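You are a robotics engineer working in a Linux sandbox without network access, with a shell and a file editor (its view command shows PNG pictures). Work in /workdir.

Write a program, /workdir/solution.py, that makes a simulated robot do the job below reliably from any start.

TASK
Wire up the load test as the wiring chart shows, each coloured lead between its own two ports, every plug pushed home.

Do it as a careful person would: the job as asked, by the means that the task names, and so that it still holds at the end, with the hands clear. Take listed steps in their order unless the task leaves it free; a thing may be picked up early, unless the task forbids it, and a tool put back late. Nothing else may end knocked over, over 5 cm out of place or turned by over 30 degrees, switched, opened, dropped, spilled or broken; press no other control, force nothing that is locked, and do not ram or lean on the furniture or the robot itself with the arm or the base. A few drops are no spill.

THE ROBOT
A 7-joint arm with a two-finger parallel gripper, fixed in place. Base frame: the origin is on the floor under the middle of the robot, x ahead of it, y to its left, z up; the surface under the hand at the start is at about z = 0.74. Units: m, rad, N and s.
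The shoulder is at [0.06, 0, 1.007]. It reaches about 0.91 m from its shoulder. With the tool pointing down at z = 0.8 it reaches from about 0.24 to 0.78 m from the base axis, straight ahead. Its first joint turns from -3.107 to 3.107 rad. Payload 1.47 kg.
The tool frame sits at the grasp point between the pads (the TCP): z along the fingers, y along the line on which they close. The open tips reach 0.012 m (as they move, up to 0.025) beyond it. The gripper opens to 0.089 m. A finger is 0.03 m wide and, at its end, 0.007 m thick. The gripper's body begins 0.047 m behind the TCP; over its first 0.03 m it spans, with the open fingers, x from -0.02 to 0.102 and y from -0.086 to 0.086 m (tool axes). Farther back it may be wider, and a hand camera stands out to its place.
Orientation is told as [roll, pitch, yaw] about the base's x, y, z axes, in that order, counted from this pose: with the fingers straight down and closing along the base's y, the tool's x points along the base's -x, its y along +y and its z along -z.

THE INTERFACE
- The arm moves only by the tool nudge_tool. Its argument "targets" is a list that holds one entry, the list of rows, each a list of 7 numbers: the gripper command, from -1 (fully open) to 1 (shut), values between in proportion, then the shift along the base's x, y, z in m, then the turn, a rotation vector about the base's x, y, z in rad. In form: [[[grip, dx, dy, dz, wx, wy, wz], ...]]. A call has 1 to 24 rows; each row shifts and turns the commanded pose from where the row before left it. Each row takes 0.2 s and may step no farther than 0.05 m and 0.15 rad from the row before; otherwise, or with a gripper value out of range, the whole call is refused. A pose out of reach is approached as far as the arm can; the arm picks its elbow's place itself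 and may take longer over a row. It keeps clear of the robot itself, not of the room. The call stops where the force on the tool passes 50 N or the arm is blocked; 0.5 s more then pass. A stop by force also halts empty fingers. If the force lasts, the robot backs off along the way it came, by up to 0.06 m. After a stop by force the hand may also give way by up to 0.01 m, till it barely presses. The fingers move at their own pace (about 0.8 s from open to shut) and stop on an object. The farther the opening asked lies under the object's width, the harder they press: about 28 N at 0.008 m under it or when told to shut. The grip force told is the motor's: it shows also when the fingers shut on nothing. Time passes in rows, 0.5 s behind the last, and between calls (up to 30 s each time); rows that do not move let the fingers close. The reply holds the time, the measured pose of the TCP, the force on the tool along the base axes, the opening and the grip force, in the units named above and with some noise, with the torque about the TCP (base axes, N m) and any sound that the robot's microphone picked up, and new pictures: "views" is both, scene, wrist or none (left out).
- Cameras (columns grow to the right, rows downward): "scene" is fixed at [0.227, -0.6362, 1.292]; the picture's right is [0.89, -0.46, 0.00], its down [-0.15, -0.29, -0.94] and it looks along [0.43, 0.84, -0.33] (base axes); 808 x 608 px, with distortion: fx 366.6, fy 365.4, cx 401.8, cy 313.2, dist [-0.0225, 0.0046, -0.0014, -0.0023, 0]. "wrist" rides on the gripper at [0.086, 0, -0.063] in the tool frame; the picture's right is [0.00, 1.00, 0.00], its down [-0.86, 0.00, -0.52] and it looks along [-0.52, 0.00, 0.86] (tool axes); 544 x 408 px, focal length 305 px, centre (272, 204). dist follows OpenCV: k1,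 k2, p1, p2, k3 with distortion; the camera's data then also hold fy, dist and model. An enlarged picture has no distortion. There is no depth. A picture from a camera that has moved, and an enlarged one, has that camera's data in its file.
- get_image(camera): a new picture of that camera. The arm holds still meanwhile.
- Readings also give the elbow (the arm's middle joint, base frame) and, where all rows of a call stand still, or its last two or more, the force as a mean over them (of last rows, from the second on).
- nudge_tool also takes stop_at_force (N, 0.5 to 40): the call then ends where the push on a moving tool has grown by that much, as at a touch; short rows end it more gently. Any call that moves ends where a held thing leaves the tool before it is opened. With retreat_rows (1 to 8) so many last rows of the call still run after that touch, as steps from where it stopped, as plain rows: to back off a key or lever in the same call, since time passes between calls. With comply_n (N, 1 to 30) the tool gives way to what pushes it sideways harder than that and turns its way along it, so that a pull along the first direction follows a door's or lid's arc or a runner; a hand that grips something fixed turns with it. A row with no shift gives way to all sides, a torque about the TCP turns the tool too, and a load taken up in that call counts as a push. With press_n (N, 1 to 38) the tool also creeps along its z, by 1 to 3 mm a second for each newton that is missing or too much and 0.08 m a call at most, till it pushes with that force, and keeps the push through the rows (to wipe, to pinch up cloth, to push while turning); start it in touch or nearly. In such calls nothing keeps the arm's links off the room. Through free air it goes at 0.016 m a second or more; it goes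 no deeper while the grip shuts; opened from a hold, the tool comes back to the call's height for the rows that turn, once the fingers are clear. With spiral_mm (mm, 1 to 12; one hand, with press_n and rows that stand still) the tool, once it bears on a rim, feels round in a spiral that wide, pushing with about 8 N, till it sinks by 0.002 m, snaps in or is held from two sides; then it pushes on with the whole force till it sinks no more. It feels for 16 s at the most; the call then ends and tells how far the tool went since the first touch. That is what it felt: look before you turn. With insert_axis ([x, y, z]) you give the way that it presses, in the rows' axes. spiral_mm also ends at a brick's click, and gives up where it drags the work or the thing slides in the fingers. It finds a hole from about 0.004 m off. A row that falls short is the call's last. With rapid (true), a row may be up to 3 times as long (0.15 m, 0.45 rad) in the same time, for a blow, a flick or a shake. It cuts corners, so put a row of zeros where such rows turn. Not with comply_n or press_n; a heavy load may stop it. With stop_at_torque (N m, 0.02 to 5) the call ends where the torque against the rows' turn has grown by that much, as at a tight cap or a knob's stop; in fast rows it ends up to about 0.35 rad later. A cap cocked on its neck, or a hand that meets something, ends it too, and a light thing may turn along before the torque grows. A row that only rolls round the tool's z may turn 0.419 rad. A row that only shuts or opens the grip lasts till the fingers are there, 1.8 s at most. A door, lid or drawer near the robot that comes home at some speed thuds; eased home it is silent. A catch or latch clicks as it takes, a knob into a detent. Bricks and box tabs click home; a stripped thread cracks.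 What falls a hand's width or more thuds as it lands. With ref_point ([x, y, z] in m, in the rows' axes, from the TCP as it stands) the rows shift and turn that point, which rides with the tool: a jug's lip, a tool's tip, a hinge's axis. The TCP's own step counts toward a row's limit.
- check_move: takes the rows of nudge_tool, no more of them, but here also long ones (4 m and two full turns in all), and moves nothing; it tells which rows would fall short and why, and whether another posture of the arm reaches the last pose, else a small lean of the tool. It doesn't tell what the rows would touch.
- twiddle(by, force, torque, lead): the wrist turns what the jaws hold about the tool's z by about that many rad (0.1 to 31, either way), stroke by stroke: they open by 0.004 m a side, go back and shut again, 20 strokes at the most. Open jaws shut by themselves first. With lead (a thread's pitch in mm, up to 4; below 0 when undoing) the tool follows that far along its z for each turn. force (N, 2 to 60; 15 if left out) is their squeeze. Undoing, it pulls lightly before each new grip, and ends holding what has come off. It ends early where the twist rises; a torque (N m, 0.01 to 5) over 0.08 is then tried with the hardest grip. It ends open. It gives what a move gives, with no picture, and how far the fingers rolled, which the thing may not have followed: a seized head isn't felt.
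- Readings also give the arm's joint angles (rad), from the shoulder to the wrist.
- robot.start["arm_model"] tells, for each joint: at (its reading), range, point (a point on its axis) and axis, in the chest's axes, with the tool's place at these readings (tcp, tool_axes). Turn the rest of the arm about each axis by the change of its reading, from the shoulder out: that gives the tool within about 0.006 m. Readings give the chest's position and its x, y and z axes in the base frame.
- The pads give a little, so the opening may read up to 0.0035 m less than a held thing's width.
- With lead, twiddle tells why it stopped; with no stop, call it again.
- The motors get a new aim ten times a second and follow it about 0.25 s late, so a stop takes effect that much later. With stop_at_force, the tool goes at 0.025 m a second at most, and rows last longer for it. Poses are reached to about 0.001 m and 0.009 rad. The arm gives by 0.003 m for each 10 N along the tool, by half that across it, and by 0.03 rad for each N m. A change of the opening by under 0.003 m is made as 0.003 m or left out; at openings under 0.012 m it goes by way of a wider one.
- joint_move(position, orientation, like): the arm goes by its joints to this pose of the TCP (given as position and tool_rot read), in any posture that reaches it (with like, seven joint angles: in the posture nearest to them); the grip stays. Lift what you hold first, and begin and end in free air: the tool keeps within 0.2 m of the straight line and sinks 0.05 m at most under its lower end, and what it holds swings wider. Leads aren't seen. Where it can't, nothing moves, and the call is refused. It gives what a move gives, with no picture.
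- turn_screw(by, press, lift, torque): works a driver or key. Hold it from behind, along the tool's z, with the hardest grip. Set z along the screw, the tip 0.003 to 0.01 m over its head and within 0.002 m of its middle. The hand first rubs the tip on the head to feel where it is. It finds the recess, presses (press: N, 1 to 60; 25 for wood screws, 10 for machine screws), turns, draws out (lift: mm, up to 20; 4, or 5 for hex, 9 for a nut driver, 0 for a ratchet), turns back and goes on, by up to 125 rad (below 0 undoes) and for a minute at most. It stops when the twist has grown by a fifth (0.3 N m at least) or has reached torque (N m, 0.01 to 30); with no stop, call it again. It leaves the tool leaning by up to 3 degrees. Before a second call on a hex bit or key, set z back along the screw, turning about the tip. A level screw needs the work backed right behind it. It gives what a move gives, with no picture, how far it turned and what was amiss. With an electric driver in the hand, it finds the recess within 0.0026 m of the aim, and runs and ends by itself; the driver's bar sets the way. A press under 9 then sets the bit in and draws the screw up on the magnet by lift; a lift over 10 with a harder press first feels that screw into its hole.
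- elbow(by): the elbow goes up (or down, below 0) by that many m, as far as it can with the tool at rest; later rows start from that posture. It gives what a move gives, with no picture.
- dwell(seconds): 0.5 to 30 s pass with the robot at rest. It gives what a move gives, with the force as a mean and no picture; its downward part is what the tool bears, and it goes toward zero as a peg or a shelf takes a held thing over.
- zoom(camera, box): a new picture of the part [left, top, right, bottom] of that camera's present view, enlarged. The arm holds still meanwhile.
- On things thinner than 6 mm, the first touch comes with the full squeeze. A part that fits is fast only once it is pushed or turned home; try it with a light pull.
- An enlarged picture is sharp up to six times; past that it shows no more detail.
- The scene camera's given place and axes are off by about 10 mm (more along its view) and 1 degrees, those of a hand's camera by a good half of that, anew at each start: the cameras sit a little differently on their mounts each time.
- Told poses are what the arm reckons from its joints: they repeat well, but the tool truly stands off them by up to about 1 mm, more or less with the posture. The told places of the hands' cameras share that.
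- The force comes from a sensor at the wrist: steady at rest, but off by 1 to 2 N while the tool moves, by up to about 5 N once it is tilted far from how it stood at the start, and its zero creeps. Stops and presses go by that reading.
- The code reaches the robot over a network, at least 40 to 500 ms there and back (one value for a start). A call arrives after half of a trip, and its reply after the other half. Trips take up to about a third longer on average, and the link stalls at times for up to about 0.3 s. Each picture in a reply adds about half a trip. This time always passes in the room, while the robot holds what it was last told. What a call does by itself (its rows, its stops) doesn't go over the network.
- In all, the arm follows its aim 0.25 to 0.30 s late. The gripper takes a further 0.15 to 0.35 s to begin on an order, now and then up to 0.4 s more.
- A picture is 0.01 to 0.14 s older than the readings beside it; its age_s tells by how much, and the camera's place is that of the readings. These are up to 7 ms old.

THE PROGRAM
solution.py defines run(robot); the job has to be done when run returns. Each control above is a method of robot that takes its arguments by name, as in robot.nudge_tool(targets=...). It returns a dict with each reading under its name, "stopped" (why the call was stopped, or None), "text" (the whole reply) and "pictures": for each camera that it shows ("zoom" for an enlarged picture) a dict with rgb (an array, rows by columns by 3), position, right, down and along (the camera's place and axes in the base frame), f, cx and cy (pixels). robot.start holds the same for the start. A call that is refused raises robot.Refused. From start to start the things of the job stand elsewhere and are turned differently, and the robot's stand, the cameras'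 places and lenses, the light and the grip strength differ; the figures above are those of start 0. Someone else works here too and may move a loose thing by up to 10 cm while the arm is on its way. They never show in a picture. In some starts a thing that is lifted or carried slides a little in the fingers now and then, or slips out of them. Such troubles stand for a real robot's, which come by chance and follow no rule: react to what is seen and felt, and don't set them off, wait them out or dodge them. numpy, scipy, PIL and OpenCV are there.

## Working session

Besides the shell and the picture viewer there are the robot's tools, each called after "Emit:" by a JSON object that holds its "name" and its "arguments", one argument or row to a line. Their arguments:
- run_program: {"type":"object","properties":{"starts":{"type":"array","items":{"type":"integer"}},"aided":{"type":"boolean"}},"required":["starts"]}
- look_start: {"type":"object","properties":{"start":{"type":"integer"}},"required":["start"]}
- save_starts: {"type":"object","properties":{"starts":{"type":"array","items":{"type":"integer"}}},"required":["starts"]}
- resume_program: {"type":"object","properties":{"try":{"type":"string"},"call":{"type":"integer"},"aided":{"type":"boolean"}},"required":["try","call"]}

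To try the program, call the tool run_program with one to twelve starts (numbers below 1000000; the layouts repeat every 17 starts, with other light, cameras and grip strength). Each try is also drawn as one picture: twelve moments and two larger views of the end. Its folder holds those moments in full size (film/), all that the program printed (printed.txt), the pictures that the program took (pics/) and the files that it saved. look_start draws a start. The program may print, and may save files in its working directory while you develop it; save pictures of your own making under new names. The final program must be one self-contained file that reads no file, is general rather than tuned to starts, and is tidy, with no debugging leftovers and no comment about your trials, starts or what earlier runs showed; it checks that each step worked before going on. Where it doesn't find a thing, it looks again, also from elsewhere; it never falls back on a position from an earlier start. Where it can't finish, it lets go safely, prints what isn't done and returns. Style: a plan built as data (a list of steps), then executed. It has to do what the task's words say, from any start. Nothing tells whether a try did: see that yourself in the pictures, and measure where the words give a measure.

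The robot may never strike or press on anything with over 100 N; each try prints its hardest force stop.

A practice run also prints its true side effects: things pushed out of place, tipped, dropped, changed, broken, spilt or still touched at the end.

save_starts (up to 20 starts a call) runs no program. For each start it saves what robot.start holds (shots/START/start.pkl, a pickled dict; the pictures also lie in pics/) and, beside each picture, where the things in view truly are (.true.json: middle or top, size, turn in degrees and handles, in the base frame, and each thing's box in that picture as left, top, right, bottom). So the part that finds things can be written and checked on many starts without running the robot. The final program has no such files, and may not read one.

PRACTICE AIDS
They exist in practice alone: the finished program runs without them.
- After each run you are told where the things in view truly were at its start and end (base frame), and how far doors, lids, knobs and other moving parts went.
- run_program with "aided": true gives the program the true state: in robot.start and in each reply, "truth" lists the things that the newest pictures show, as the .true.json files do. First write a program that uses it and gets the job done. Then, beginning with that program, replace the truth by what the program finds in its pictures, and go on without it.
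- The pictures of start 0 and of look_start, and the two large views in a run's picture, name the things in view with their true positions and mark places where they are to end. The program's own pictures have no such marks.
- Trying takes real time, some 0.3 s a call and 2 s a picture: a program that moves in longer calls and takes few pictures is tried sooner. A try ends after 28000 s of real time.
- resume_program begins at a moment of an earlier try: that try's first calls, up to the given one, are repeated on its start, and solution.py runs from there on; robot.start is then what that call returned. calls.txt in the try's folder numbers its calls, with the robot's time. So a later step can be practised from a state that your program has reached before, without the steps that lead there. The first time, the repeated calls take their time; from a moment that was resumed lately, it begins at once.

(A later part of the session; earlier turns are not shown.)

```bash
cd /workdir && cat dev/p1_base.py dev/p2*.py
```

```text
"""Wires up the load test: reads the chart, then plugs each lead into its two ports."""
import itertools
from contextlib import suppress
from dataclasses import dataclass

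import cv2
import numpy as np
from scipy import ndimage
from scipy.optimize import least_squares
from scipy.sparse.csgraph import dijkstra
from scipy.spatial.transform import Rotation

UP = np.array([0.0, 0.0, 1.0])
BENCH_Z = 0.74
SHOULDER = np.array([0.06, 0.0, 1.007])

# The instruments' ports from left to right: instrument, label, ring colour, metres along the row.
PORTS = [
    ("ammeter", "10 A", "red", 0.0), ("ammeter", "COM", "black", 0.050),
    ("supply", "+", "red", 0.145), ("supply", "-", "black", 0.190), ("supply", "EARTH", "green", 0.235),
    ("adapter", "IN +", "red", 0.321), ("adapter", "IN -", "black", 0.363), ("adapter", "EARTH", "green", 0.405),
    ("adapter", "OUT +", "red", 0.447), ("adapter", "OUT -", "black", 0.489),
    ("load", "+", "red", 0.615), ("load", "-", "black", 0.665),
]
PORT_ALONG = np.array([port[3] for port in PORTS])
PORT_HEIGHT = 0.047


class Trouble(Exception):
    """A step did not work."""


def unit(vector):
    return vector / np.linalg.norm(vector)


def heading(angle):
    return np.array([np.cos(angle), np.sin(angle), 0.0])


def wrap(angle):
    return (angle + np.pi) % (2 * np.pi) - np.pi


def turn(vector):
    return Rotation.from_rotvec(vector).as_matrix()


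def tool_axes(yaw, tilt=0.0, lean=0.0):
    """Fingers down and tilted towards `yaw`, the camera behind them; `lean` rolls the hand about that heading."""
    return turn(UP * yaw) @ turn([lean, 0, 0]) @ turn([0, -tilt, 0]) @ np.diag([-1.0, 1.0, -1.0])


def azimuth(point):
    return np.arctan2(point[1] - SHOULDER[1], point[0] - SHOULDER[0])


class View:
    """A picture of the hand camera, with the camera's place put right by `mount` (shift, then turn)."""

    def __init__(self, picture, mount):
        self.rgb = picture["rgb"].astype(np.float32)
        self.free = np.ones(self.rgb.shape[:2], np.float32)
        self.f = picture["f"]
        self.centre = np.array([picture["cx"], picture["cy"]]) - 0.5
        self.told_place = np.array(picture["position"], float)
        self.told_axes = np.stack([picture["right"], picture["down"], picture["along"]], axis=1)
        self.remount(mount)

    def remount(self, mount):
        self.place = self.told_place + self.told_axes @ mount[:3]
        self.axes = self.told_axes @ turn(mount[3:])

    def project(self, points):
        local = (np.asarray(points) - self.place) @ self.axes
        return self.centre + self.f * local[..., :2] / np.maximum(local[..., 2:], 1e-4)

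    def shows(self, points, margin=0):
        pixels = self.project(points)
        return np.all((pixels >= margin) & (pixels <= np.array(self.rgb.shape[1::-1]) - 1 - margin), axis=-1)

    def on_plane(self, pixels, point, normal=UP):
        flat = (np.asarray(pixels, float) - self.centre) / self.f
        rays = np.concatenate([flat, np.ones_like(flat[..., :1])], axis=-1) @ self.axes.T
        return self.place + rays * (((point - self.place) @ normal) / (rays @ normal))[..., None]

    def hide(self, outline):
        cv2.fillPoly(self.free, [self.project(outline).round().astype(np.int32)], 0.0)

    def sample(self, points, image=None):
        pixels = self.project(points).astype(np.float32)
        return cv2.remap(self.rgb if image is None else image, pixels[..., 0], pixels[..., 1], cv2.INTER_LINEAR)


def grid(origin, across, down, columns, rows):
    return origin + columns[None, :, None] * across + rows[:, None, None] * down


def blur(image, sigma):
    return cv2.GaussianBlur(image, (0, 0), sigma)


def peak(score):
    """The place (column, row) of the highest score, to a fraction of a cell, and that score."""
    row, column = np.unravel_index(np.argmax(score), score.shape)
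    place = np.array([column, row], float)
    if 0 < row < score.shape[0] - 1 and 0 < column < score.shape[1] - 1:
        for axis, (a, b, c) in enumerate((score[row, column - 1:column + 2], score[row - 1:row + 2, column])):
            place[axis] += 0.5 * (a - c) / min(a - 2 * b + c, -1e-9)
    return place, float(score[row, column])


@dataclass
class Row:
    """The instruments' common front: the first port's place and the heading into the panels."""
    origin: np.ndarray
    yaw: float

    @property
    def inward(self):
        return heading(self.yaw)

    @property
    def right(self):
        return heading(self.yaw - np.pi / 2)

    def point(self, along, out=0.0, up=0.0):
        return self.origin + np.multiply.outer(along, self.right) - out * self.inward + up * UP

    def along(self, points):
        return (points - self.origin) @ self.right

    def out(self, points):
        return (self.origin - points) @ self.inward


CAMERA_PLACE = np.array([0.086, 0.0, -0.064])
CAMERA_AXES = np.array([[0.0, 1.0, 0.0], [-0.856, 0.0, -0.517], [-0.517, 0.0, 0.856]]).T
PICTURE_MIDDLE = np.array([272, 204])
FOCAL_LENGTH = 305
FULL_OPENING = 0.089
FINGER_OUTLINE = np.array([[0.015, -0.002, 0.027], [0.015, 0.009, 0.027], [0.015, 0.015, 0.012], [0.015, 0.035, -0.03],
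                           [0.0, 0.03, -0.05], [0.0, -0.02, -0.05], [-0.015, -0.002, -0.01], [-0.015, -0.002, 0.027]])
WRIST_SWING = np.radians(15)


@dataclass
class Pose:
    """A pose of the tool."""
    place: np.ndarray
    axes: np.ndarray

    def shifted(self, shift):
        return Pose(self.place + shift, self.axes)

    def point(self, local):
        return self.place + local @ self.axes.T

    def at_height(self, z):
        return self.shifted(UP * (z - self.place[2]))

    def near(self, other, distance):
        return np.linalg.norm(self.place - other.place) < distance and (self.axes * other.axes).sum() > 2.995

    @property
    def twist(self):
        """How far the tool's heading is turned from the direction in which the arm points."""
        return wrap(np.arctan2(-self.axes[1, 0], -self.axes[0, 0]) - azimuth(self.place))

    @property
    def slack(self):
        """How much farther the arm could stretch."""
        flange = self.place - 0.247 * self.axes[:, 2] - SHOULDER
        return 0.657 - np.hypot(np.hypot(*(flange @ self.axes[:, :2])) - 0.076, flange @ self.axes[:, 2])


def within_reach(pose):
    while pose.slack < 0.02:
        pose = pose.shifted(-0.01 * heading(azimuth(pose.place)))
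    return pose


def looking_at(target, distance, axes):
    return Pose(target - axes @ (CAMERA_PLACE + distance * CAMERA_AXES[:, 2]), axes)


class Hand:
    """The robot's controls, in terms of poses and views."""

    def __init__(self, robot):
        self.robot = robot
        self.grip = -1.0
        self.mount = np.zeros(6)
        self.note(robot.start)

    def note(self, reply):
        self.reply = reply
        self.pose = Pose(np.array(reply["position"], float),
                         Rotation.from_euler("xyz", reply["tool_rot"]).as_matrix() @ tool_axes(0.0))
        self.force = np.array(reply.get("mean force", reply["contact_force"]), float)
        self.heard = str(reply.get("heard", ""))
        self.opening = reply["opening"]
        self.side = 1 if reply["joint angles"][6] > 0 else -1
        self.flipped = abs(wrap(reply["joint angles"][0] - azimuth(self.pose.place))) > np.pi / 2
        return reply["stopped"]

    def rows(self, poses, step, swing=0.12):
        rows, last = [], self.pose
        for pose in poses:
            shift = pose.place - last.place
            spin = Rotation.from_matrix(pose.axes @ last.axes.T).as_rotvec()
            if count := int(np.ceil(max(np.linalg.norm(shift) / step, np.linalg.norm(spin) / swing) - 1e-6)):
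                rows += [[self.grip] + (np.concatenate([shift, spin]) / count).tolist()] * count
            last = pose
        return rows

    def send(self, rows, **options):
        """Runs rows and returns why they were stopped, or None."""
        for first in range(0, len(rows), 24):
            if stopped := self.note(self.robot.nudge_tool(targets=[rows[first:first + 24]], **options)):
                return stopped
        return None

    def move(self, *poses, step=0.04, **options):
        return self.send(self.rows(poses, step), **options)

    def nudge(self, *shifts):
        """Shifts the commanded pose, which under load lies ahead of the measured one."""
        return self.send([[self.grip, *map(float, shift), 0.0, 0.0, 0.0] for shift in shifts])

    def rest(self, rows=1):
        self.nudge(*np.zeros((rows, 3)))

    def aim_jaws(self, opening):
        self.grip = float(np.clip(1 - 2 * opening / FULL_OPENING, -1, 1))

    def set_jaws(self, opening):
        self.aim_jaws(opening)
        self.rest()

    def reaches(self, poses):
        return "would fall short" not in self.robot.check_move(targets=[self.rows(poses, 4.0, 3.2)])

    def take_posture(self, side, near):
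        """Goes high over the bench and there turns the last joint to this side, with the elbow up."""
        bearing = azimuth(near)
        high = Pose(SHOULDER + 0.36 * heading(bearing), tool_axes(bearing + side * 0.45, 0.15))
        self.move(self.pose.at_height(max(self.pose.place[2], 0.97)))
        angles = Rotation.from_matrix(high.axes @ tool_axes(0.0).T).as_euler("xyz")
        self.note(self.robot.joint_move(position=high.place.tolist(), orientation=angles.tolist(),
                                        like=[float(bearing), -0.3, 0.0, 2.2, 0.0, 1.0, side * 2.7]))

    def go(self, pose, floor):
        start, end = (stop.at_height(max(stop.place[2], floor)) for stop in (self.pose, pose))
        swing = pose.twist - start.twist
        turned = Pose(start.place, turn(UP * swing / 2) @ start.axes) if abs(swing) > 2.4 else start
        self.move(start, turned, end, pose)
        return self.pose.near(pose, 0.01)

    def travel(self, pose, then=(), floor=0.0):
        """Takes the empty hand to a pose, not below `floor`; tells if it is there and can go on to `then`."""
        excess = {side: max(-side * stop.twist for stop in (pose, *then)) for side in (-1, 1)}
        best, other = sorted(excess, key=excess.get)
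        if (self.side == best or excess[self.side] < WRIST_SWING) and not (then and self.flipped):
            if self.reply["elbow"][2] < 1.08:
                self.note(self.robot.elbow(by=0.25))
            if self.go(pose, floor) and (not then or not self.flipped and self.reaches(then)):
                return True
        for side in [best, other] if then and excess[other] < 2 * WRIST_SWING else [best]:
            self.take_posture(side, pose.place)
            if self.go(pose, floor) and (not then or self.reaches(then)):
                return True
        return False

    def settle(self):
        self.note(self.robot.dwell(seconds=0.5))

    def view(self, picture):
        view = View(picture, self.mount)
        finger = FINGER_OUTLINE + [0.0, self.opening / 2, -0.012 * (self.opening / FULL_OPENING) ** 3]
        for side in (-1, 1):
            view.hide(self.pose.point(finger * [1, side, 1]))
        return view

    def look(self):
        self.settle()
        return self.view(self.robot.get_image(camera="wrist")["pictures"]["wrist"])

    def zoom(self, point, times):
        self.settle()
        ahead = (point - self.pose.point(CAMERA_PLACE)) @ self.pose.axes @ CAMERA_AXES - self.mount[:3]
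        half = PICTURE_MIDDLE / times
        middle = np.clip(PICTURE_MIDDLE + FOCAL_LENGTH * ahead[:2] / ahead[2], half, 2 * PICTURE_MIDDLE - half)
        box = np.concatenate([middle - half, middle + half]).round().astype(int).tolist()
        return self.view(self.robot.zoom(camera="wrist", box=box)["pictures"]["zoom"])
```

```bash
cd /workdir && cat dev/p3*.py dev/p4*.py dev/p5*.py
```

```text
def coloured_rings(view):
    """Small red or green spots on a dark ground, as (colour, place at the height of the ports)."""
    rgb = blur(view.rgb, 1.0)
    rgb = rgb * np.median(rgb) / np.median(rgb.reshape(-1, 3), axis=0)
    red, green, blue = np.moveaxis(rgb, -1, 0)
    bright = rgb.max(axis=-1)
    circle = np.stack([np.cos(np.arange(16) * np.pi / 8), np.sin(np.arange(16) * np.pi / 8)], axis=1)
    spots = []
    for colour, excess, least in (("red", red - np.maximum(green, blue), 0.22),
                                  ("green", green - np.maximum(red, blue), 0.12)):
        _, _, stats, middles = cv2.connectedComponentsWithStats((excess > least * (bright + 25)).astype(np.uint8))
        for (_, _, width, height, area), middle in zip(stats[1:], middles[1:]):
            place = view.on_plane(middle, UP * (BENCH_Z + PORT_HEIGHT))
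            depth = (place - view.place) @ view.axes[:, 2]
            if not 0.1 < depth < 1.1 or area < 5:
                continue
            size = 0.015 * view.f / depth
            around = ndimage.map_coordinates(bright, (middle + 1.1 * size * circle).T[::-1], order=1, mode="nearest")
            if 0.35 * size < max(width, height) < 1.6 * size and np.median(around) < 0.8 * np.median(bright):
                spots.append((colour, place))
    return spots


def match_row(spots):
    """The row that most of the spots agree with, and how many of its coloured ports were seen."""
    wanted = [(port[2], port[3]) for port in PORTS if port[2] != "black"]
    if len(spots) < 2:
        return None, 0
    places = np.array([place for _, place in spots])
    alike = np.array([[colour == seen for seen, _ in spots] for colour, _ in wanted])
    alongs = np.array([along for _, along in wanted])
    best = (0.0, None, 0)
    for a, b in itertools.combinations(range(len(wanted)), 2):
        for i, j in itertools.product(np.flatnonzero(alike[a]), np.flatnonzero(alike[b])):
            span = places[j] - places[i]
            if abs(np.linalg.norm(span) / (alongs[b] - alongs[a]) - 1) > 0.08:
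                continue
            middle = (places[i] + places[j]) / 2 - unit(span) * (alongs[a] + alongs[b]) / 2
            row = Row(middle, np.arctan2(span[1], span[0]) + np.pi / 2)
            gaps = np.linalg.norm(row.point(alongs)[:, None] - places, axis=-1)
            gaps = np.where(alike, gaps, 1.0).min(axis=1)
            score = np.maximum(0, 1 - (gaps / 0.03) ** 2).sum()
            if score > best[0] and row.out(SHOULDER) > 0.3:
                best = (score, row, int((gaps < 0.025).sum()))
    return best[1:]


def find_row(hand):
    """Looks round until the whole row of ports has been seen."""
    spots, row, count = [], None, 0
    for radius, height in ((0.30, 1.08), (0.36, 1.02)):
        for bearing in np.radians([20, 55, -15, 90, -50]):
            place = SHOULDER + radius * heading(bearing - hand.side * 0.26)
            hand.travel(Pose(place, tool_axes(bearing, 0.6)).at_height(height))
            spots += coloured_rings(hand.look())
            row, count = match_row(spots)
            if count == 7:
                return row
    if count < 5:
        raise Trouble("the instruments were not found")
    return row


RING_RADII = (0.0028, 0.009)


def find_ring(view, row, guess, search, half_width=0.012):
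    """The pixel of the middle of the port's two white rings within `search` of the guess, and the match."""
    cell = 0.00025
    steps = np.arange(-int((search + 0.012) / cell), int((search + 0.012) / cell) + 1) * cell
    patch = view.sample(grid(guess, row.right, -UP, steps, steps)).min(axis=-1)
    inner = np.arange(-48, 49) * cell
    radius = np.hypot(inner[:, None], inner)
    width = np.hypot(0.0004, 1.0 * np.linalg.norm(guess - view.place) / view.f)
    rings = sum(np.exp(-0.5 * ((radius - ring) / width) ** 2) for ring in RING_RADII).astype(np.float32)
    cut = 48 - round(half_width / cell)
    patch, rings = patch[:, cut:patch.shape[1] - cut], rings[:, cut:97 - cut]
    (column, line), match = peak(cv2.matchTemplate(patch, rings, cv2.TM_CCOEFF_NORMED))
    found = guess + (steps[48] + column * cell) * row.right - (steps[48] + line * cell) * UP
    return view.project(found), match


def fit_row(views, sightings, row, mount):
    """The row and the camera's mount that explain the sightings (view, port, pixel), and each one's miss in mm."""
    def misses(x):
        ports = Row(x[6:9], x[9]).point(PORT_ALONG)
        for view in views:
            view.remount(x[:6])
        return np.array([(view.project(ports[port]) - pixel) * np.linalg.norm(ports[port] - view.place) / view.f
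                         for view, port, pixel in sightings]) * 1000

    def residuals(x):
        return np.concatenate([misses(x).ravel(), x[:3] / 0.03, x[3:6] / 0.05])

    x = least_squares(residuals, np.r_[mount, row.origin, row.yaw], loss="soft_l1", f_scale=0.4, x_scale=0.001).x
    return Row(x[6:9], x[9]), x[:6], np.linalg.norm(misses(x), axis=1)


def solve_row(views, row, mount):
    """Fits first to the coloured spots, then to the white rings; gives the row, the mount and the good sightings."""
    ports = row.point(PORT_ALONG)
    sightings = [(view, port, view.project(place))
                 for view in views for colour, place in coloured_rings(view) for port in range(len(PORTS))
                 if PORTS[port][2] == colour and np.linalg.norm(place - ports[port]) < 0.05]
    for search in (0.005, 0.002, None):
        if len(sightings) < 10:
            return row, mount, 0
        row, mount, misses = fit_row(views, sightings, row, mount)
        if search is None:
            return row, mount, int((misses < 1.5).sum())
        sightings = []
        for view, (port, place) in itertools.product(views, enumerate(row.point(PORT_ALONG))):
            if view.shows(place, 12) and np.linalg.norm(place - view.place) < 0.45:
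                pixel, match = find_ring(view, row, place, search)
                if match > 0.55:
                    sightings.append((view, port, pixel))


def calibrate(hand, row):
    """Views the ports from several sides to learn where the row stands and how the camera sits."""
    def stations(distance):
        left = [(0.08, -5, 12, 0), (0.12, -5, 40, -22), (0.22, -28, 18, 22)]
        right = [(0.45, 28, 18, -22), (0.55, 5, 40, 22), (0.58, 5, 12, 0)]
        for along, yaw, tilt, lean in (left + right)[::-hand.side]:
            axes = tool_axes(row.yaw + np.radians(yaw), np.radians(tilt), np.radians(lean))
            yield looking_at(row.point(along), distance, axes)

    views = []
    for distance in (0.24, 0.28):
        for pose in list(stations(distance)):
            if hand.travel(pose):
                views.append(hand.look())
        found, mount, good = solve_row(views, row, hand.mount)
        if good >= 22 and len(views) >= 5:
            hand.mount = mount
            return found
    raise Trouble("the ports could not be measured")


LEAD_HUES = {"red": 0, "orange": 25, "yellow": 50, "green": 135, "blue": 222}
COLOURS = [*LEAD_HUES, "black"]


class Patch:
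    """A view's colours at a grid of points: how far something covers the plain ground there, and in which colour."""

    def __init__(self, view, points, cell, valid=True):
        self.eye, self.points, self.cell = view.place, points, cell
        self.valid = valid & (view.sample(points, view.free) > 0.99)
        rgb = view.sample(points, blur(view.rgb, 0.6))
        rgb /= np.median(rgb[self.valid], axis=0) + 1 if self.valid.any() else 255
        rgb[~self.valid] = 1.0
        low = rgb.min(axis=-1)
        size = int(0.026 / cell) | 1
        ground = blur(cv2.morphologyEx(blur(low, 0.001 / cell), cv2.MORPH_CLOSE, np.ones((size, size))), 0.003 / cell)
        self.cover = np.clip((0.8 - low / np.maximum(ground + 0.01, rgb.max(axis=-1))) / 0.45, 0, 1) * self.valid
        smooth = blur(rgb, 0.0007 / cell)
        hue = cv2.cvtColor(smooth, cv2.COLOR_RGB2HSV)[..., :1]
        nearest = np.abs((hue - list(LEAD_HUES.values()) + 180) % 360 - 180).argmin(axis=-1)
        least = np.minimum(0.15 * (ground - smooth.min(axis=-1)), 0.2 * smooth.max(axis=-1))
        grey = np.ptp(smooth, axis=-1) < 0.05 + least
        self.colour = np.where(grey, COLOURS.index("black"), nearest)

    def cells(self, points):
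        """The columns and lines of a level patch at which its eye sees these points."""
        origin = self.points[0, 0]
        steps = np.stack([self.points[0, 1] - origin, self.points[1, 0] - origin], axis=1) / self.cell ** 2
        rays = points - self.eye
        return (self.eye + rays * (origin[2] - self.eye[2]) / rays[..., 2:] - origin) @ steps

    def share(self, colour):
        return self.cover * (self.colour == COLOURS.index(colour))


CHART_BEHIND = 0.22


def chart_lines(view, row):
    """The colours of the lines that leave the chart's ports, from left to right, or None."""
    cell = 0.001
    patch = Patch(view, grid(row.point(0.0, -CHART_BEHIND), row.right, UP,
                             np.arange(0.08, 0.61, cell), np.arange(0.19, 0.28, cell)), cell)
    shares = np.stack([ndimage.uniform_filter(patch.share(colour), (7, 3)) for colour in COLOURS], axis=-1)
    readings = []
    for line in shares:
        runs, count = ndimage.label(line.sum(axis=-1) > 0.3)
        colours = tuple(COLOURS[line[runs == run + 1].sum(axis=0).argmax()] for run in range(count))
        if count == len(PORTS) and all(colours.count(colour) == 2 for colour in COLOURS):
            readings.append(colours)
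    best = max(readings, key=readings.count, default=None)
    return best if readings.count(best) >= 4 else None


def read_chart(hand, row):
    """The colour of the lead that the chart shows at each port."""
    hand.aim_jaws(FULL_OPENING)
    for along, distance, tilt in ((0.34, 0.44, 65), (0.36, 0.40, 60), (0.30, 0.48, 58), (0.38, 0.42, 70)):
        axes = tool_axes(row.yaw, np.radians(tilt))
        hand.travel(looking_at(row.point(along, -CHART_BEHIND, 0.25), distance, axes))
        if colours := chart_lines(hand.look(), row):
            return colours
    raise Trouble("the wiring chart could not be read")


PIN_LENGTH = 0.018
BODY_LENGTH = 0.031
BODY_RADIUS = 0.0062
CONE_LENGTH = 0.010
CORD_RADIUS = 0.002
LYING_BELOW_PORTS = 0.041
MISFIT_LIMIT = 0.35


@dataclass
class Plug:
    """A plug: the middle of its body's front and the direction of its pin."""
    colour: str
    front: np.ndarray
    axis: np.ndarray
    misfit: float = 0.0

    @property
    def middle(self):
        return self.front - self.axis * BODY_LENGTH / 2

    @property
    def tip(self):
        return self.front + self.axis * PIN_LENGTH

    @property
    def rear(self):
        return self.front - self.axis * (BODY_LENGTH + CONE_LENGTH)

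    @property
    def yaw(self):
        return np.arctan2(self.axis[1], self.axis[0])

    def sight(self, eye, points):
        """For each ray: where along the axis it passes nearest, how near, and the cotangent of their angle."""
        rays = points - eye
        rays /= np.linalg.norm(rays, axis=-1, keepdims=True)
        cosine, offset = rays @ self.axis, eye - self.front
        square = np.maximum(1 - cosine ** 2, 0.01)
        along = (offset @ self.axis - cosine * (rays @ offset)) / square
        gap = np.abs(np.cross(rays, self.axis) @ offset) / np.sqrt(square)
        return along, gap, np.abs(cosine) / np.sqrt(square)

    def outline(self, eye, points, soft):
        """How far the body and the cord's end cover these points for the eye, from 0 to 1."""
        along, gap, slant = self.sight(eye, points)
        bulge = slant * np.sqrt(np.maximum(BODY_RADIUS ** 2 - gap ** 2, 0))
        body = np.minimum(BODY_RADIUS - gap, BODY_LENGTH / 2 + bulge - np.abs(along + BODY_LENGTH / 2))
        radius = np.interp(-along - BODY_LENGTH, [0, CONE_LENGTH, CONE_LENGTH + 0.002], [0.0048, 0.0028, CORD_RADIUS])
        tail = np.minimum(radius - gap, -along - BODY_LENGTH / 2)
        return 0.5 + 0.5 * np.tanh(np.maximum(body, tail) / soft)


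def fit_plug(guess, patches, level):
    """The plug near the guess that looks like the patches; from two of them its height over `level` is fitted too."""
    def plug_at(x):
        rise = x[3:] if len(patches) > 1 else np.zeros(2)
        axis = unit(heading(x[2] / 0.02) + UP * (rise[0] - rise[1]) / BODY_LENGTH)
        return Plug(guess.colour, np.array([x[0], x[1], level + rise.mean()]) + axis * BODY_LENGTH / 2, axis)

    def evidence(plug, patch):
        near = patch.valid & (np.linalg.norm(patch.points - plug.middle, axis=-1) < 0.05)
        points, own, cover = patch.points[near], patch.share(plug.colour)[near], patch.cover[near]
        along, gap, _ = plug.sight(patch.eye, points)
        keep = (gap < 0.011) & (along > -0.052) & (along < 0.028)
        other = (patch.colour[near] != COLOURS.index("black")) & (cover - own > 0.15)
        pin = (gap < 0.0035) & (along > -0.001) & (along < PIN_LENGTH + 0.004) & (plug.colour == "black")
        keep &= ~other & ~pin
        return patch, points[keep], own[keep]

    def errors(x, seen, soft):
        plug = plug_at(x)
        misses = [(plug.outline(patch.eye, points, soft * patch.cell) - own) * patch.cell * 1000
                  for patch, points, own in seen]
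        return np.concatenate([*misses, x[3:] / 0.002])

    x = np.array([*guess.middle[:2], guess.yaw * 0.02, 0.0, 0.0])
    for soft in (2.5, 1.0):
        seen = [evidence(plug_at(x), patch) for patch in patches]
        x = least_squares(errors, x, args=(seen, soft), x_scale=0.001, ftol=1e-3, max_nfev=25).x
    plug = plug_at(x)
    seen = [evidence(plug, patch) for patch in patches]
    area = sum((plug.outline(patch.eye, points, patch.cell) * patch.cell ** 2).sum() for patch, points, _ in seen)
    plug.misfit = (errors(x, seen, 1.0)[:-2] ** 2).sum() / (area * 1e6 + 1e-9) if area > 0.00025 * len(seen) else 1.0
    return plug


def plugs_in(patch, colour, level):
    """The plugs of this colour that lie in the patch, the best match first."""
    share = patch.share(colour)
    thickness = blur(cv2.distanceTransform((share > 0.4).astype(np.uint8), cv2.DIST_L2, 5), 0.002 / patch.cell)
    strip = np.stack(np.meshgrid(np.arange(-0.014, 0.015, 0.002), [-0.004, 0, 0.004]), axis=-1).reshape(-1, 2)
    plugs = []
    for _ in range(6):
        (column, line), radius = peak(thickness)
        if radius * patch.cell < 0.003:
            break
        cv2.circle(thickness, (round(column), round(line)), int(0.014 / patch.cell), 0.0, -1)
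        middle = patch.points[round(line), round(column)]
        fills = {}
        for yaw in np.radians(np.arange(0, 180, 10)):
            cells = patch.cells(middle + strip @ [heading(yaw), heading(yaw + np.pi / 2)])
            fills[yaw] = ndimage.map_coordinates(share, cells.T[::-1], order=1).mean()
        axis = heading(max(fills, key=fills.get))
        plugs += [fit_plug(Plug(colour, middle + way * axis * BODY_LENGTH / 2, way * axis), [patch], level)
                  for way in (1, -1)]
    return [group[0] for group in grouped(plugs, 0.012)]


def grouped(plugs, distance):
    """The well matching plugs in groups that lie at the same place, the best of each group first."""
    groups = []
    for plug in sorted(plugs, key=lambda plug: plug.misfit):
        near = [group for group in groups if np.linalg.norm(group[0].middle - plug.middle) < distance]
        if plug.misfit < MISFIT_LIMIT:
            near[0].append(plug) if near else groups.append([plug])
    return groups


def bench_patch(view, row, middle, reach, cell):
    """The bench in front of the panels within `reach` of a point, at the height of a lying plug."""
    steps = np.arange(-reach, reach, cell)
    outs = row.out(middle) + steps
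    origin = row.point(row.along(middle), 0.0, -LYING_BELOW_PORTS)
    return Patch(view, grid(origin, row.right, -row.inward, steps, outs[(outs > 0.0) & (outs < 0.38)]), cell)


def mouth_from_above(view, row, port):
    """A filled port's place, from the upper part of its white ring."""
    angles = np.radians(np.arange(-25, 206, 10))[:, None]
    arc = RING_RADII[1] * (np.cos(angles) * row.right + np.sin(angles) * UP)
    shifts = itertools.product(np.arange(-0.003, 0.003, 0.00025), np.arange(-0.006, 0.006, 0.00025))
    places = np.array([row.point(PORT_ALONG[port] + along, out) for along, out in shifts])
    on, inside, outside = (view.sample(places[:, None] + scale * arc).min(axis=-1) for scale in (1.0, 0.85, 1.2))
    return places[np.clip(on - np.maximum(inside, outside), -20, 20).sum(axis=1).argmax()]


def standing_out(view, row, port, colour):
    """How far a port's plug stands out from home, seen from above; None if it is not seen there."""
    cell = 0.0005
    mouth = mouth_from_above(view, row, port)
    across, outs = np.meshgrid(np.arange(-0.04, 0.04, cell), np.arange(0.02, 0.09, cell))
    patch = Patch(view, grid(mouth, row.right, -row.inward, across[0], outs[:, 0]), cell)
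    zone = (np.abs(across) < 0.009) & (outs > 0.024) & (outs < 0.06)
    if patch.valid[zone].mean() < 0.9:
        return None
    own = (patch.cover > 0.2) & ((patch.colour == COLOURS.index("black")) == (colour == "black"))
    points, own = patch.points[zone], own[zone]

    def misfit(shift):
        plug = Plug(colour, mouth + np.array(shift) @ [-row.inward, row.right], row.inward)
        outline = plug.outline(patch.eye, points, cell)
        return ((outline - own) ** 2).sum() / outline.sum()

    best = min(itertools.product(np.arange(-0.003, PIN_LENGTH, cell), np.arange(-6, 7) * cell), key=misfit)
    return best[0] if misfit(best) < 0.6 else None
```

```bash
cd /workdir && cat dev/p6*.py dev/p8*.py
```

```text
RAISED = 0.007


def local_to(points, place, yaw):
    """The points' places ahead of and beside a place."""
    return ((points - place) @ np.stack([heading(yaw), heading(yaw + np.pi / 2)], axis=1)).T


class Scene:
    """The loose plugs, and as points all that may be in the fingers' way, from several views of the bench."""

    def __init__(self, patches, row, seated):
        self.row = row
        self.level = row.origin[2] - LYING_BELOW_PORTS
        self.plugs, sightings = [], []
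        for colour in COLOURS:
            seen = [(patch, plug) for patch in patches for plug in plugs_in(patch, colour, self.level)]
            groups = grouped([plug for _, plug in seen if row.out(plug.middle) > 0.015], 0.015)
            groups.sort(key=lambda group: sum(plug.misfit - MISFIT_LIMIT for plug in group))
            groups = groups[:2 - list(seated.values()).count(colour)]
            self.plugs += [group[0] for group in groups]
            sightings += [(patch, plug) for patch, plug in seen if any(plug is other for group in groups for other in group)]
        parts = self.cords(patches, sightings)
        for plug in self.plugs:
            body = grid(plug.front, -plug.axis, heading(plug.yaw + np.pi / 2),
                        np.arange(0, 0.037, 0.002), np.arange(-0.005, 0.006, 0.002)).reshape(-1, 3)
            parts.append((plug.colour, np.concatenate([body, np.linspace(plug.front, plug.tip, 18)])))
        for port, colour in seated.items():
            body = grid(row.point(PORT_ALONG[port]), -row.inward, row.right,
                        np.arange(0, 0.046, 0.001), np.arange(-0.005, 0.006, 0.002))
            stub = np.linspace(row.point(PORT_ALONG[port], 0.046), row.point(PORT_ALONG[port], 0.06), 14)
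            parts.append((colour, np.concatenate([body.reshape(-1, 3), stub])))
        self.points = np.concatenate([points for _, points in parts])
        self.colours = np.concatenate([[colour] * len(points) for colour, points in parts])
        self.raised = self.points[:, 2] > self.level + RAISED

    def cords(self, patches, sightings):
        """For each colour, the points in space that show this colour in all views that see them."""
        flat = grid(self.row.point(0.0, 0.0, -LYING_BELOW_PORTS), self.row.right, -self.row.inward,
                    np.arange(-0.2, 0.9, 0.002), np.arange(0.014, 0.36, 0.002))
        heights = np.arange(-0.008, 0.05, 0.004)
        common = np.full((len(heights), *flat.shape[:2]), 255, np.uint8)
        views = np.zeros(common.shape, np.uint8)
        for patch in patches:
            marks = np.zeros(patch.valid.shape, np.uint8)
            for bit, colour in enumerate(COLOURS):
                shown = patch.share(colour) > (0.62 if colour == "black" else 0.45)
                for plug in (plug for source, plug in sightings if source is patch and colour in (plug.colour, "black")):
                    near = shown & (np.linalg.norm(patch.points - plug.middle, axis=-1) < 0.045)
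                    along, gap, _ = plug.sight(patch.eye, patch.points[near])
                    shown[near] = (gap > np.where(along < 0.006, 0.009, 0.004)) | (np.abs(along + 0.008) > 0.03)
                marks |= cv2.dilate(shown.astype(np.uint8), np.ones((3, 3))) << bit
            marks[~patch.valid | (self.row.out(patch.points) < 0.012)] = 255
            for layer, height in enumerate(heights):
                cells = patch.cells(flat + UP * height).astype(np.float32)
                seen = cv2.remap(marks, cells, None, cv2.INTER_NEAREST, borderValue=255)
                common[layer] &= seen
                views[layer] += seen != 255
        parts = []
        for bit, colour in enumerate(COLOURS):
            filled = (common >> bit & 1) * (views >= 2)
            count = filled.sum(axis=0)
            height = np.tensordot(heights, filled, 1)[count > 1] / count[count > 1]
            parts.append((colour, flat[count > 1] + height[:, None] * UP))
        return parts

    def cord_behind(self, plug):
        """Places and headings (towards the plug) along the first stretch of its cord, where that lies low."""
        own = self.points[(self.colours == plug.colour) & ~self.raised]
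        place, yaw, trail, lost = plug.rear, plug.yaw, [], 0
        while len(trail) < 14 and lost < 3:
            place = place - 0.008 * heading(yaw)
            ahead, beside = local_to(own, place, yaw)
            near = (np.abs(ahead) < 0.005) & (np.abs(beside) < 0.007)
            lost = 0 if near.any() else lost + 1
            if near.any():
                place = place + beside[near].mean() * heading(yaw + np.pi / 2)
                yaw -= 0.6 * np.arctan2(beside[near].mean(), 0.008)
                trail.append((place, yaw))
        return trail

    def cord_from(self, colour, anchor):
        """Where this colour's cord lies low: place, heading away from the anchor, length from it, length beyond."""
        own = self.colours == colour
        points, raised = self.points[own][::2], self.raised[own][::2]
        if len(points) < 20:
            return []
        gaps = np.linalg.norm(points[:, None, :2] - points[:, :2], axis=-1)
        lengths = dijkstra(gaps * (gaps < 0.03), indices=np.linalg.norm(points - anchor, axis=1).argmin())
        joined, places = np.isfinite(lengths), []
        for index in np.flatnonzero(joined & ~raised)[::4]:
            near = gaps[index] < 0.015
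            way = (lengths[near] - lengths[near].mean()) @ points[near]
            if near.sum() > 10:
                places.append((points[gaps[index] < 0.007].mean(axis=0), np.arctan2(way[1], way[0]),
                               lengths[index], lengths[joined].max() - lengths[index]))
        return places

    def besides(self, colour):
        return Clutter(self.points[self.colours != colour], self.raised[self.colours != colour])

    def around(self, plug):
        """What lies near a plug, without the plug itself and its cord's first stretch."""
        own = np.array([*np.linspace(plug.tip, plug.rear, 12), *(place for place, _ in self.cord_behind(plug))])
        near = np.linalg.norm(self.points - plug.middle, axis=1) < 0.3
        points, raised = self.points[near], self.raised[near]
        mine = (self.colours[near] == plug.colour) & ~raised
        mine &= np.linalg.norm(points[:, None, :2] - own[:, :2], axis=-1).min(axis=1) < 0.007
        return Clutter(points[~mine], raised[~mine])


@dataclass
class Clutter:
    """Points of things that may be in the way, and which of them stand off the bench."""
    points: np.ndarray
    raised: np.ndarray

    def under_fingers(self, place, yaw, opening):
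        """How much would be under or between fingers that came down here; raised cords between them count less."""
        ahead, beside = np.abs(local_to(self.points, place, yaw))
        weight = np.where(self.raised & (beside < opening / 2 - 0.001), 0.1, 1.0)
        return weight[(ahead < 0.017) & (beside < opening / 2 + 0.008)].sum()

    def over_plug(self, plug, margin=0.0):
        """How much stands in the way of taking a plug and lifting it."""
        ahead, beside = local_to(self.points, plug.front - GRIP_BEHIND_FRONT * plug.axis, plug.yaw)
        fingers = (np.abs(ahead) < 0.017 + margin) & (np.abs(beside) < PICK_OPENING / 2 + 0.008 + margin)
        above = self.raised & (np.abs(ahead - 0.002) < 0.042 + margin) & (np.abs(beside) < 0.009 + margin)
        return np.maximum(fingers, above * np.where(np.abs(ahead - 0.004) < 0.021 + margin, 1.0, 0.2)).sum()


FINGERTIP = np.array([0.0, 0.0, 0.025])
GRIP_BEHIND_FRONT = 0.021
PICK_OPENING = 0.020


@dataclass
class Hold:
    """A plug in the jaws: its pin's tip in the tool frame and the tool's tilt at which the pin is level."""
    tip: np.ndarray
    tilt: float

    @property
    def axis(self):
        return np.array([-np.cos(self.tilt), 0.0, np.sin(self.tilt)])

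    def pose(self, tip, yaw, lean=0.0, dip=0.0):
        axes = tool_axes(yaw, self.tilt - dip, lean)
        return Pose(tip - axes @ self.tip, axes)

    def slid(self, ahead, deeper, tilt):
        """The hold after a shift and a turn about the middle of the pads."""
        pivot = self.tip - (PIN_LENGTH + GRIP_BEHIND_FRONT) * self.axis
        return Hold(pivot + [-ahead, 0.0, deeper] + turn([0.0, tilt, 0.0]) @ (self.tip - pivot), self.tilt + tilt)


def hold_of(plug, pose):
    tip, axis = (plug.tip - pose.place) @ pose.axes, plug.axis @ pose.axes
    return Hold(tip * [1, 0, 1], np.arctan2(axis[2], -axis[0]))


def held_edges(view, pose, hold):
    """Where the eye sees the held plug's shoulders and its pin's end against the bench, in the tool frame."""
    cell = 0.0002
    along, across = np.arange(-0.034, 0.03, cell), np.arange(-24, 25) * cell
    strip = view.sample(grid(pose.point(hold.tip * [1, 0, 1]), pose.axes[:, 1], pose.axes @ hold.axis, across, along))
    sides = np.log(strip.min(axis=-1)[:, np.abs(np.abs(across) - 0.0035) < 0.0007].mean(axis=1) + 15)
    rise = ndimage.gaussian_filter1d(sides, 5, order=1) * (along < 0.012)
    shoulder = int(rise.argmax())
    if rise[shoulder] < 0.02:
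        return []
    slope = np.abs(ndimage.gaussian_filter(np.log(strip.mean(axis=-1) + 15), (3, 1), order=(0, 1)))
    walls = slope[shoulder + 20:shoulder + 38].mean(axis=0)
    middle = 10 + int(np.argmax(np.minimum(walls[:-20], walls[20:]) * np.hanning(len(walls) - 20) ** 0.3))
    fall = ndimage.gaussian_filter1d(slope[:, middle - 10:middle + 11].mean(axis=1), 4, order=1)
    end = shoulder + 28 + int(fall[shoulder + 28:shoulder + 110].argmin())
    marks = [shoulder, end] if fall[end] < -0.001 else [shoulder]
    return [hold.tip * [1, 0, 1] + [0.0, across[middle], 0.0] + along[mark] * hold.axis for mark in marks]


def refined(hold, eye, edges):
    """The likeliest hold near this one that shows these edges."""
    rays = [unit((edge - eye) * [1, 0, 1]) for edge in edges]

    def errors(x):
        tried = hold.slid(*x)
        shoulder = tried.tip - PIN_LENGTH * tried.axis + 0.005 * np.cross([0.0, -1.0, 0.0], tried.axis)
        misses = [np.cross(ray, spot - eye)[1] - size for ray, spot, size in zip(rays, (shoulder, tried.tip), (0.0, 0.0008))]
        return np.concatenate([np.array(misses) / 0.0002, x / [0.003, 0.0012, 0.06]])

    found = hold.slid(*least_squares(errors, np.zeros(3), x_scale=[0.001, 0.001, 0.02]).x)
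    return Hold(found.tip * [1, 0, 1] + edges[-1] * [0, 1, 0], found.tilt)
CORD_LENGTH = 0.46
HOME_WITHIN = 0.0028
MOST_PRESSES = 4
MOST_ROUNDS = 80


@dataclass
class Step:
    """A plug of this colour is to be pushed home in this port; the lead's other end belongs in `twin`."""
    port: int
    colour: str
    twin: int
    done: bool = False
    shifts: int = 0
    setbacks: int = 0
    tries_here: int = 0
    presses: int = 0

    def __str__(self):
        return f"the {self.colour} lead in the {PORTS[self.port][0]}'s {PORTS[self.port][1]} port"


def make_plan(chart):
    pairs = itertools.permutations(range(len(chart)), 2)
    return [Step(port, chart[port], twin) for port, twin in pairs if chart[port] == chart[twin]]


def cord_path(start, start_way, end, end_way):
    """Points of a smooth curve as long as a cord that leaves its two ends in these directions."""
    t = np.linspace(0, 1, 60)[:, None]
    curves = [(1 - t) ** 3 * start + 3 * (1 - t) ** 2 * t * (start + pull * start_way)
              + 3 * (1 - t) * t ** 2 * (end + pull * end_way) + t ** 3 * end for pull in np.arange(0.02, 0.36, 0.01)]
    return min(curves, key=lambda curve: abs(np.linalg.norm(np.diff(curve, axis=0), axis=1).sum() - CORD_LENGTH))


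def effort(bench, plug, port, twin):
    """How awkward it is to put this plug into this port now, and for the plugs that its cord will then cover."""
    row = bench.row
    others = [other for other in bench.scene.plugs if other is not plug]
    mate = next((other for other in others if other.colour == plug.colour), None)
    far_end = (bench.port(twin, 0.041), -row.inward) if twin in bench.seated else ((mate or plug).rear, -(mate or plug).axis)
    path = cord_path(bench.port(port, 0.041), -row.inward, *far_end)[:30 if mate else None]
    path = np.concatenate([np.linspace(bench.port(port), path[0], 6), path])
    cost = 2 * abs(row.along(plug.middle) - PORT_ALONG[port])
    for other in others:
        gap = np.linalg.norm(path[:, None, :2] - np.linspace(other.tip, other.rear, 7)[:, :2], axis=-1).min()
        cost += np.clip((0.04 - gap) / 0.025, 0, 1)
    crossing = mate and (row.along(mate.middle) - row.along(plug.middle)) * (twin - port) < 0
    return cost + 0.7 * bool(crossing)


def easiest(bench, steps):
    """The step to do next, its plug and whether that can be taken where it lies; None if no plug is seen."""
    options = []
    for step, plug in itertools.product(steps, bench.scene.plugs):
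        if plug.colour == step.colour:
            free = bench.scene.around(plug).over_plug(plug) <= min(5 + 25 * step.shifts, 100)
            direct = free and step.tries_here < 2 and bool(bench.route(plug, step.port))
            cost = effort(bench, plug, step.port, step.twin) + 0.3 * step.setbacks
            options.append((cost + (0.9 + 0.1 * step.shifts) * (not direct), step, plug, direct))
    return min(options, key=lambda option: option[0])[1:] if options else None


def confirm(bench, step):
    """Looks whether the step's plug is home and presses it again if not; tells if it was left untouched."""
    presses = step.presses
    while step.port in bench.seated:
        gap = bench.gap_at(step.port)
        step.done = gap is not None and gap < HOME_WITHIN
        if step.done or step.presses >= MOST_PRESSES:
            break
        step.presses += 1
        with suppress(Trouble):
            bench.press_home(step.port, 0.007 if gap is None else gap)
    return step.presses == presses


def draw_clear(bench, step, plug):
    """Shifts the plug; tugs at its cord instead where the plug is not seen, cannot be shifted or stays entangled."""
    if plug and step.shifts % 3:
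        with suppress(Trouble):
            return bench.shift(plug, step.port)
    mates = [other.tip for other in bench.scene.plugs if other.colour == step.colour and other is not plug]
    return bench.tug(step.colour, mates[0] if mates else bench.port(step.twin))


def advance(bench, step, plug, direct):
    """Plugs in and checks the result, or first draws the plug clear."""
    try:
        if direct:
            step.tries_here, step.presses = step.tries_here + 1, 0
            bench.plug_in(plug, step.port)
        else:
            step.tries_here, step.shifts = 0, step.shifts + 1
            draw_clear(bench, step, plug)
    except Trouble:
        step.setbacks += 1
    confirm(bench, step)


def review(bench, plan):
    """Looks at all plugs once more, since later work may have pulled at them; tells if none had to be touched."""
    return all([confirm(bench, step) for step in bench.from_near_end(plan)])


def execute(bench, plan):
    """Does the steps in the order that the lie of the leads favours, looking at the bench anew before each."""
    blind = 0
    for _ in range(MOST_ROUNDS):
        steps = [step for step in plan if step.port not in bench.seated]
        if not steps:
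            if review(bench, plan):
                return
            continue
        bench.survey(blind)
        choice = easiest(bench, steps)
        blind = 0 if choice else blind + 1
        if choice:
            advance(bench, *choice)
        elif blind > 12:
            break
        elif blind > 1:
            advance(bench, min(steps, key=lambda step: step.shifts), None, False)
    review(bench, plan)


def run(robot):
    hand, plan = Hand(robot), []
    try:
        hand.take_posture(hand.side, hand.pose.place)
        bench = Bench(hand, calibrate(hand, find_row(hand)))
        plan = make_plan(read_chart(hand, bench.row))
        execute(bench, plan)
        hand.take_posture(hand.side, hand.pose.place)
    except (Trouble, robot.Refused) as trouble:
        print(f"Stopped: {trouble}")
    if not plan:
        print("Not done: no lead is plugged in.")
    for step in plan:
        if not step.done:
            print(f"Not done, or not confirmed: {step}.")
```

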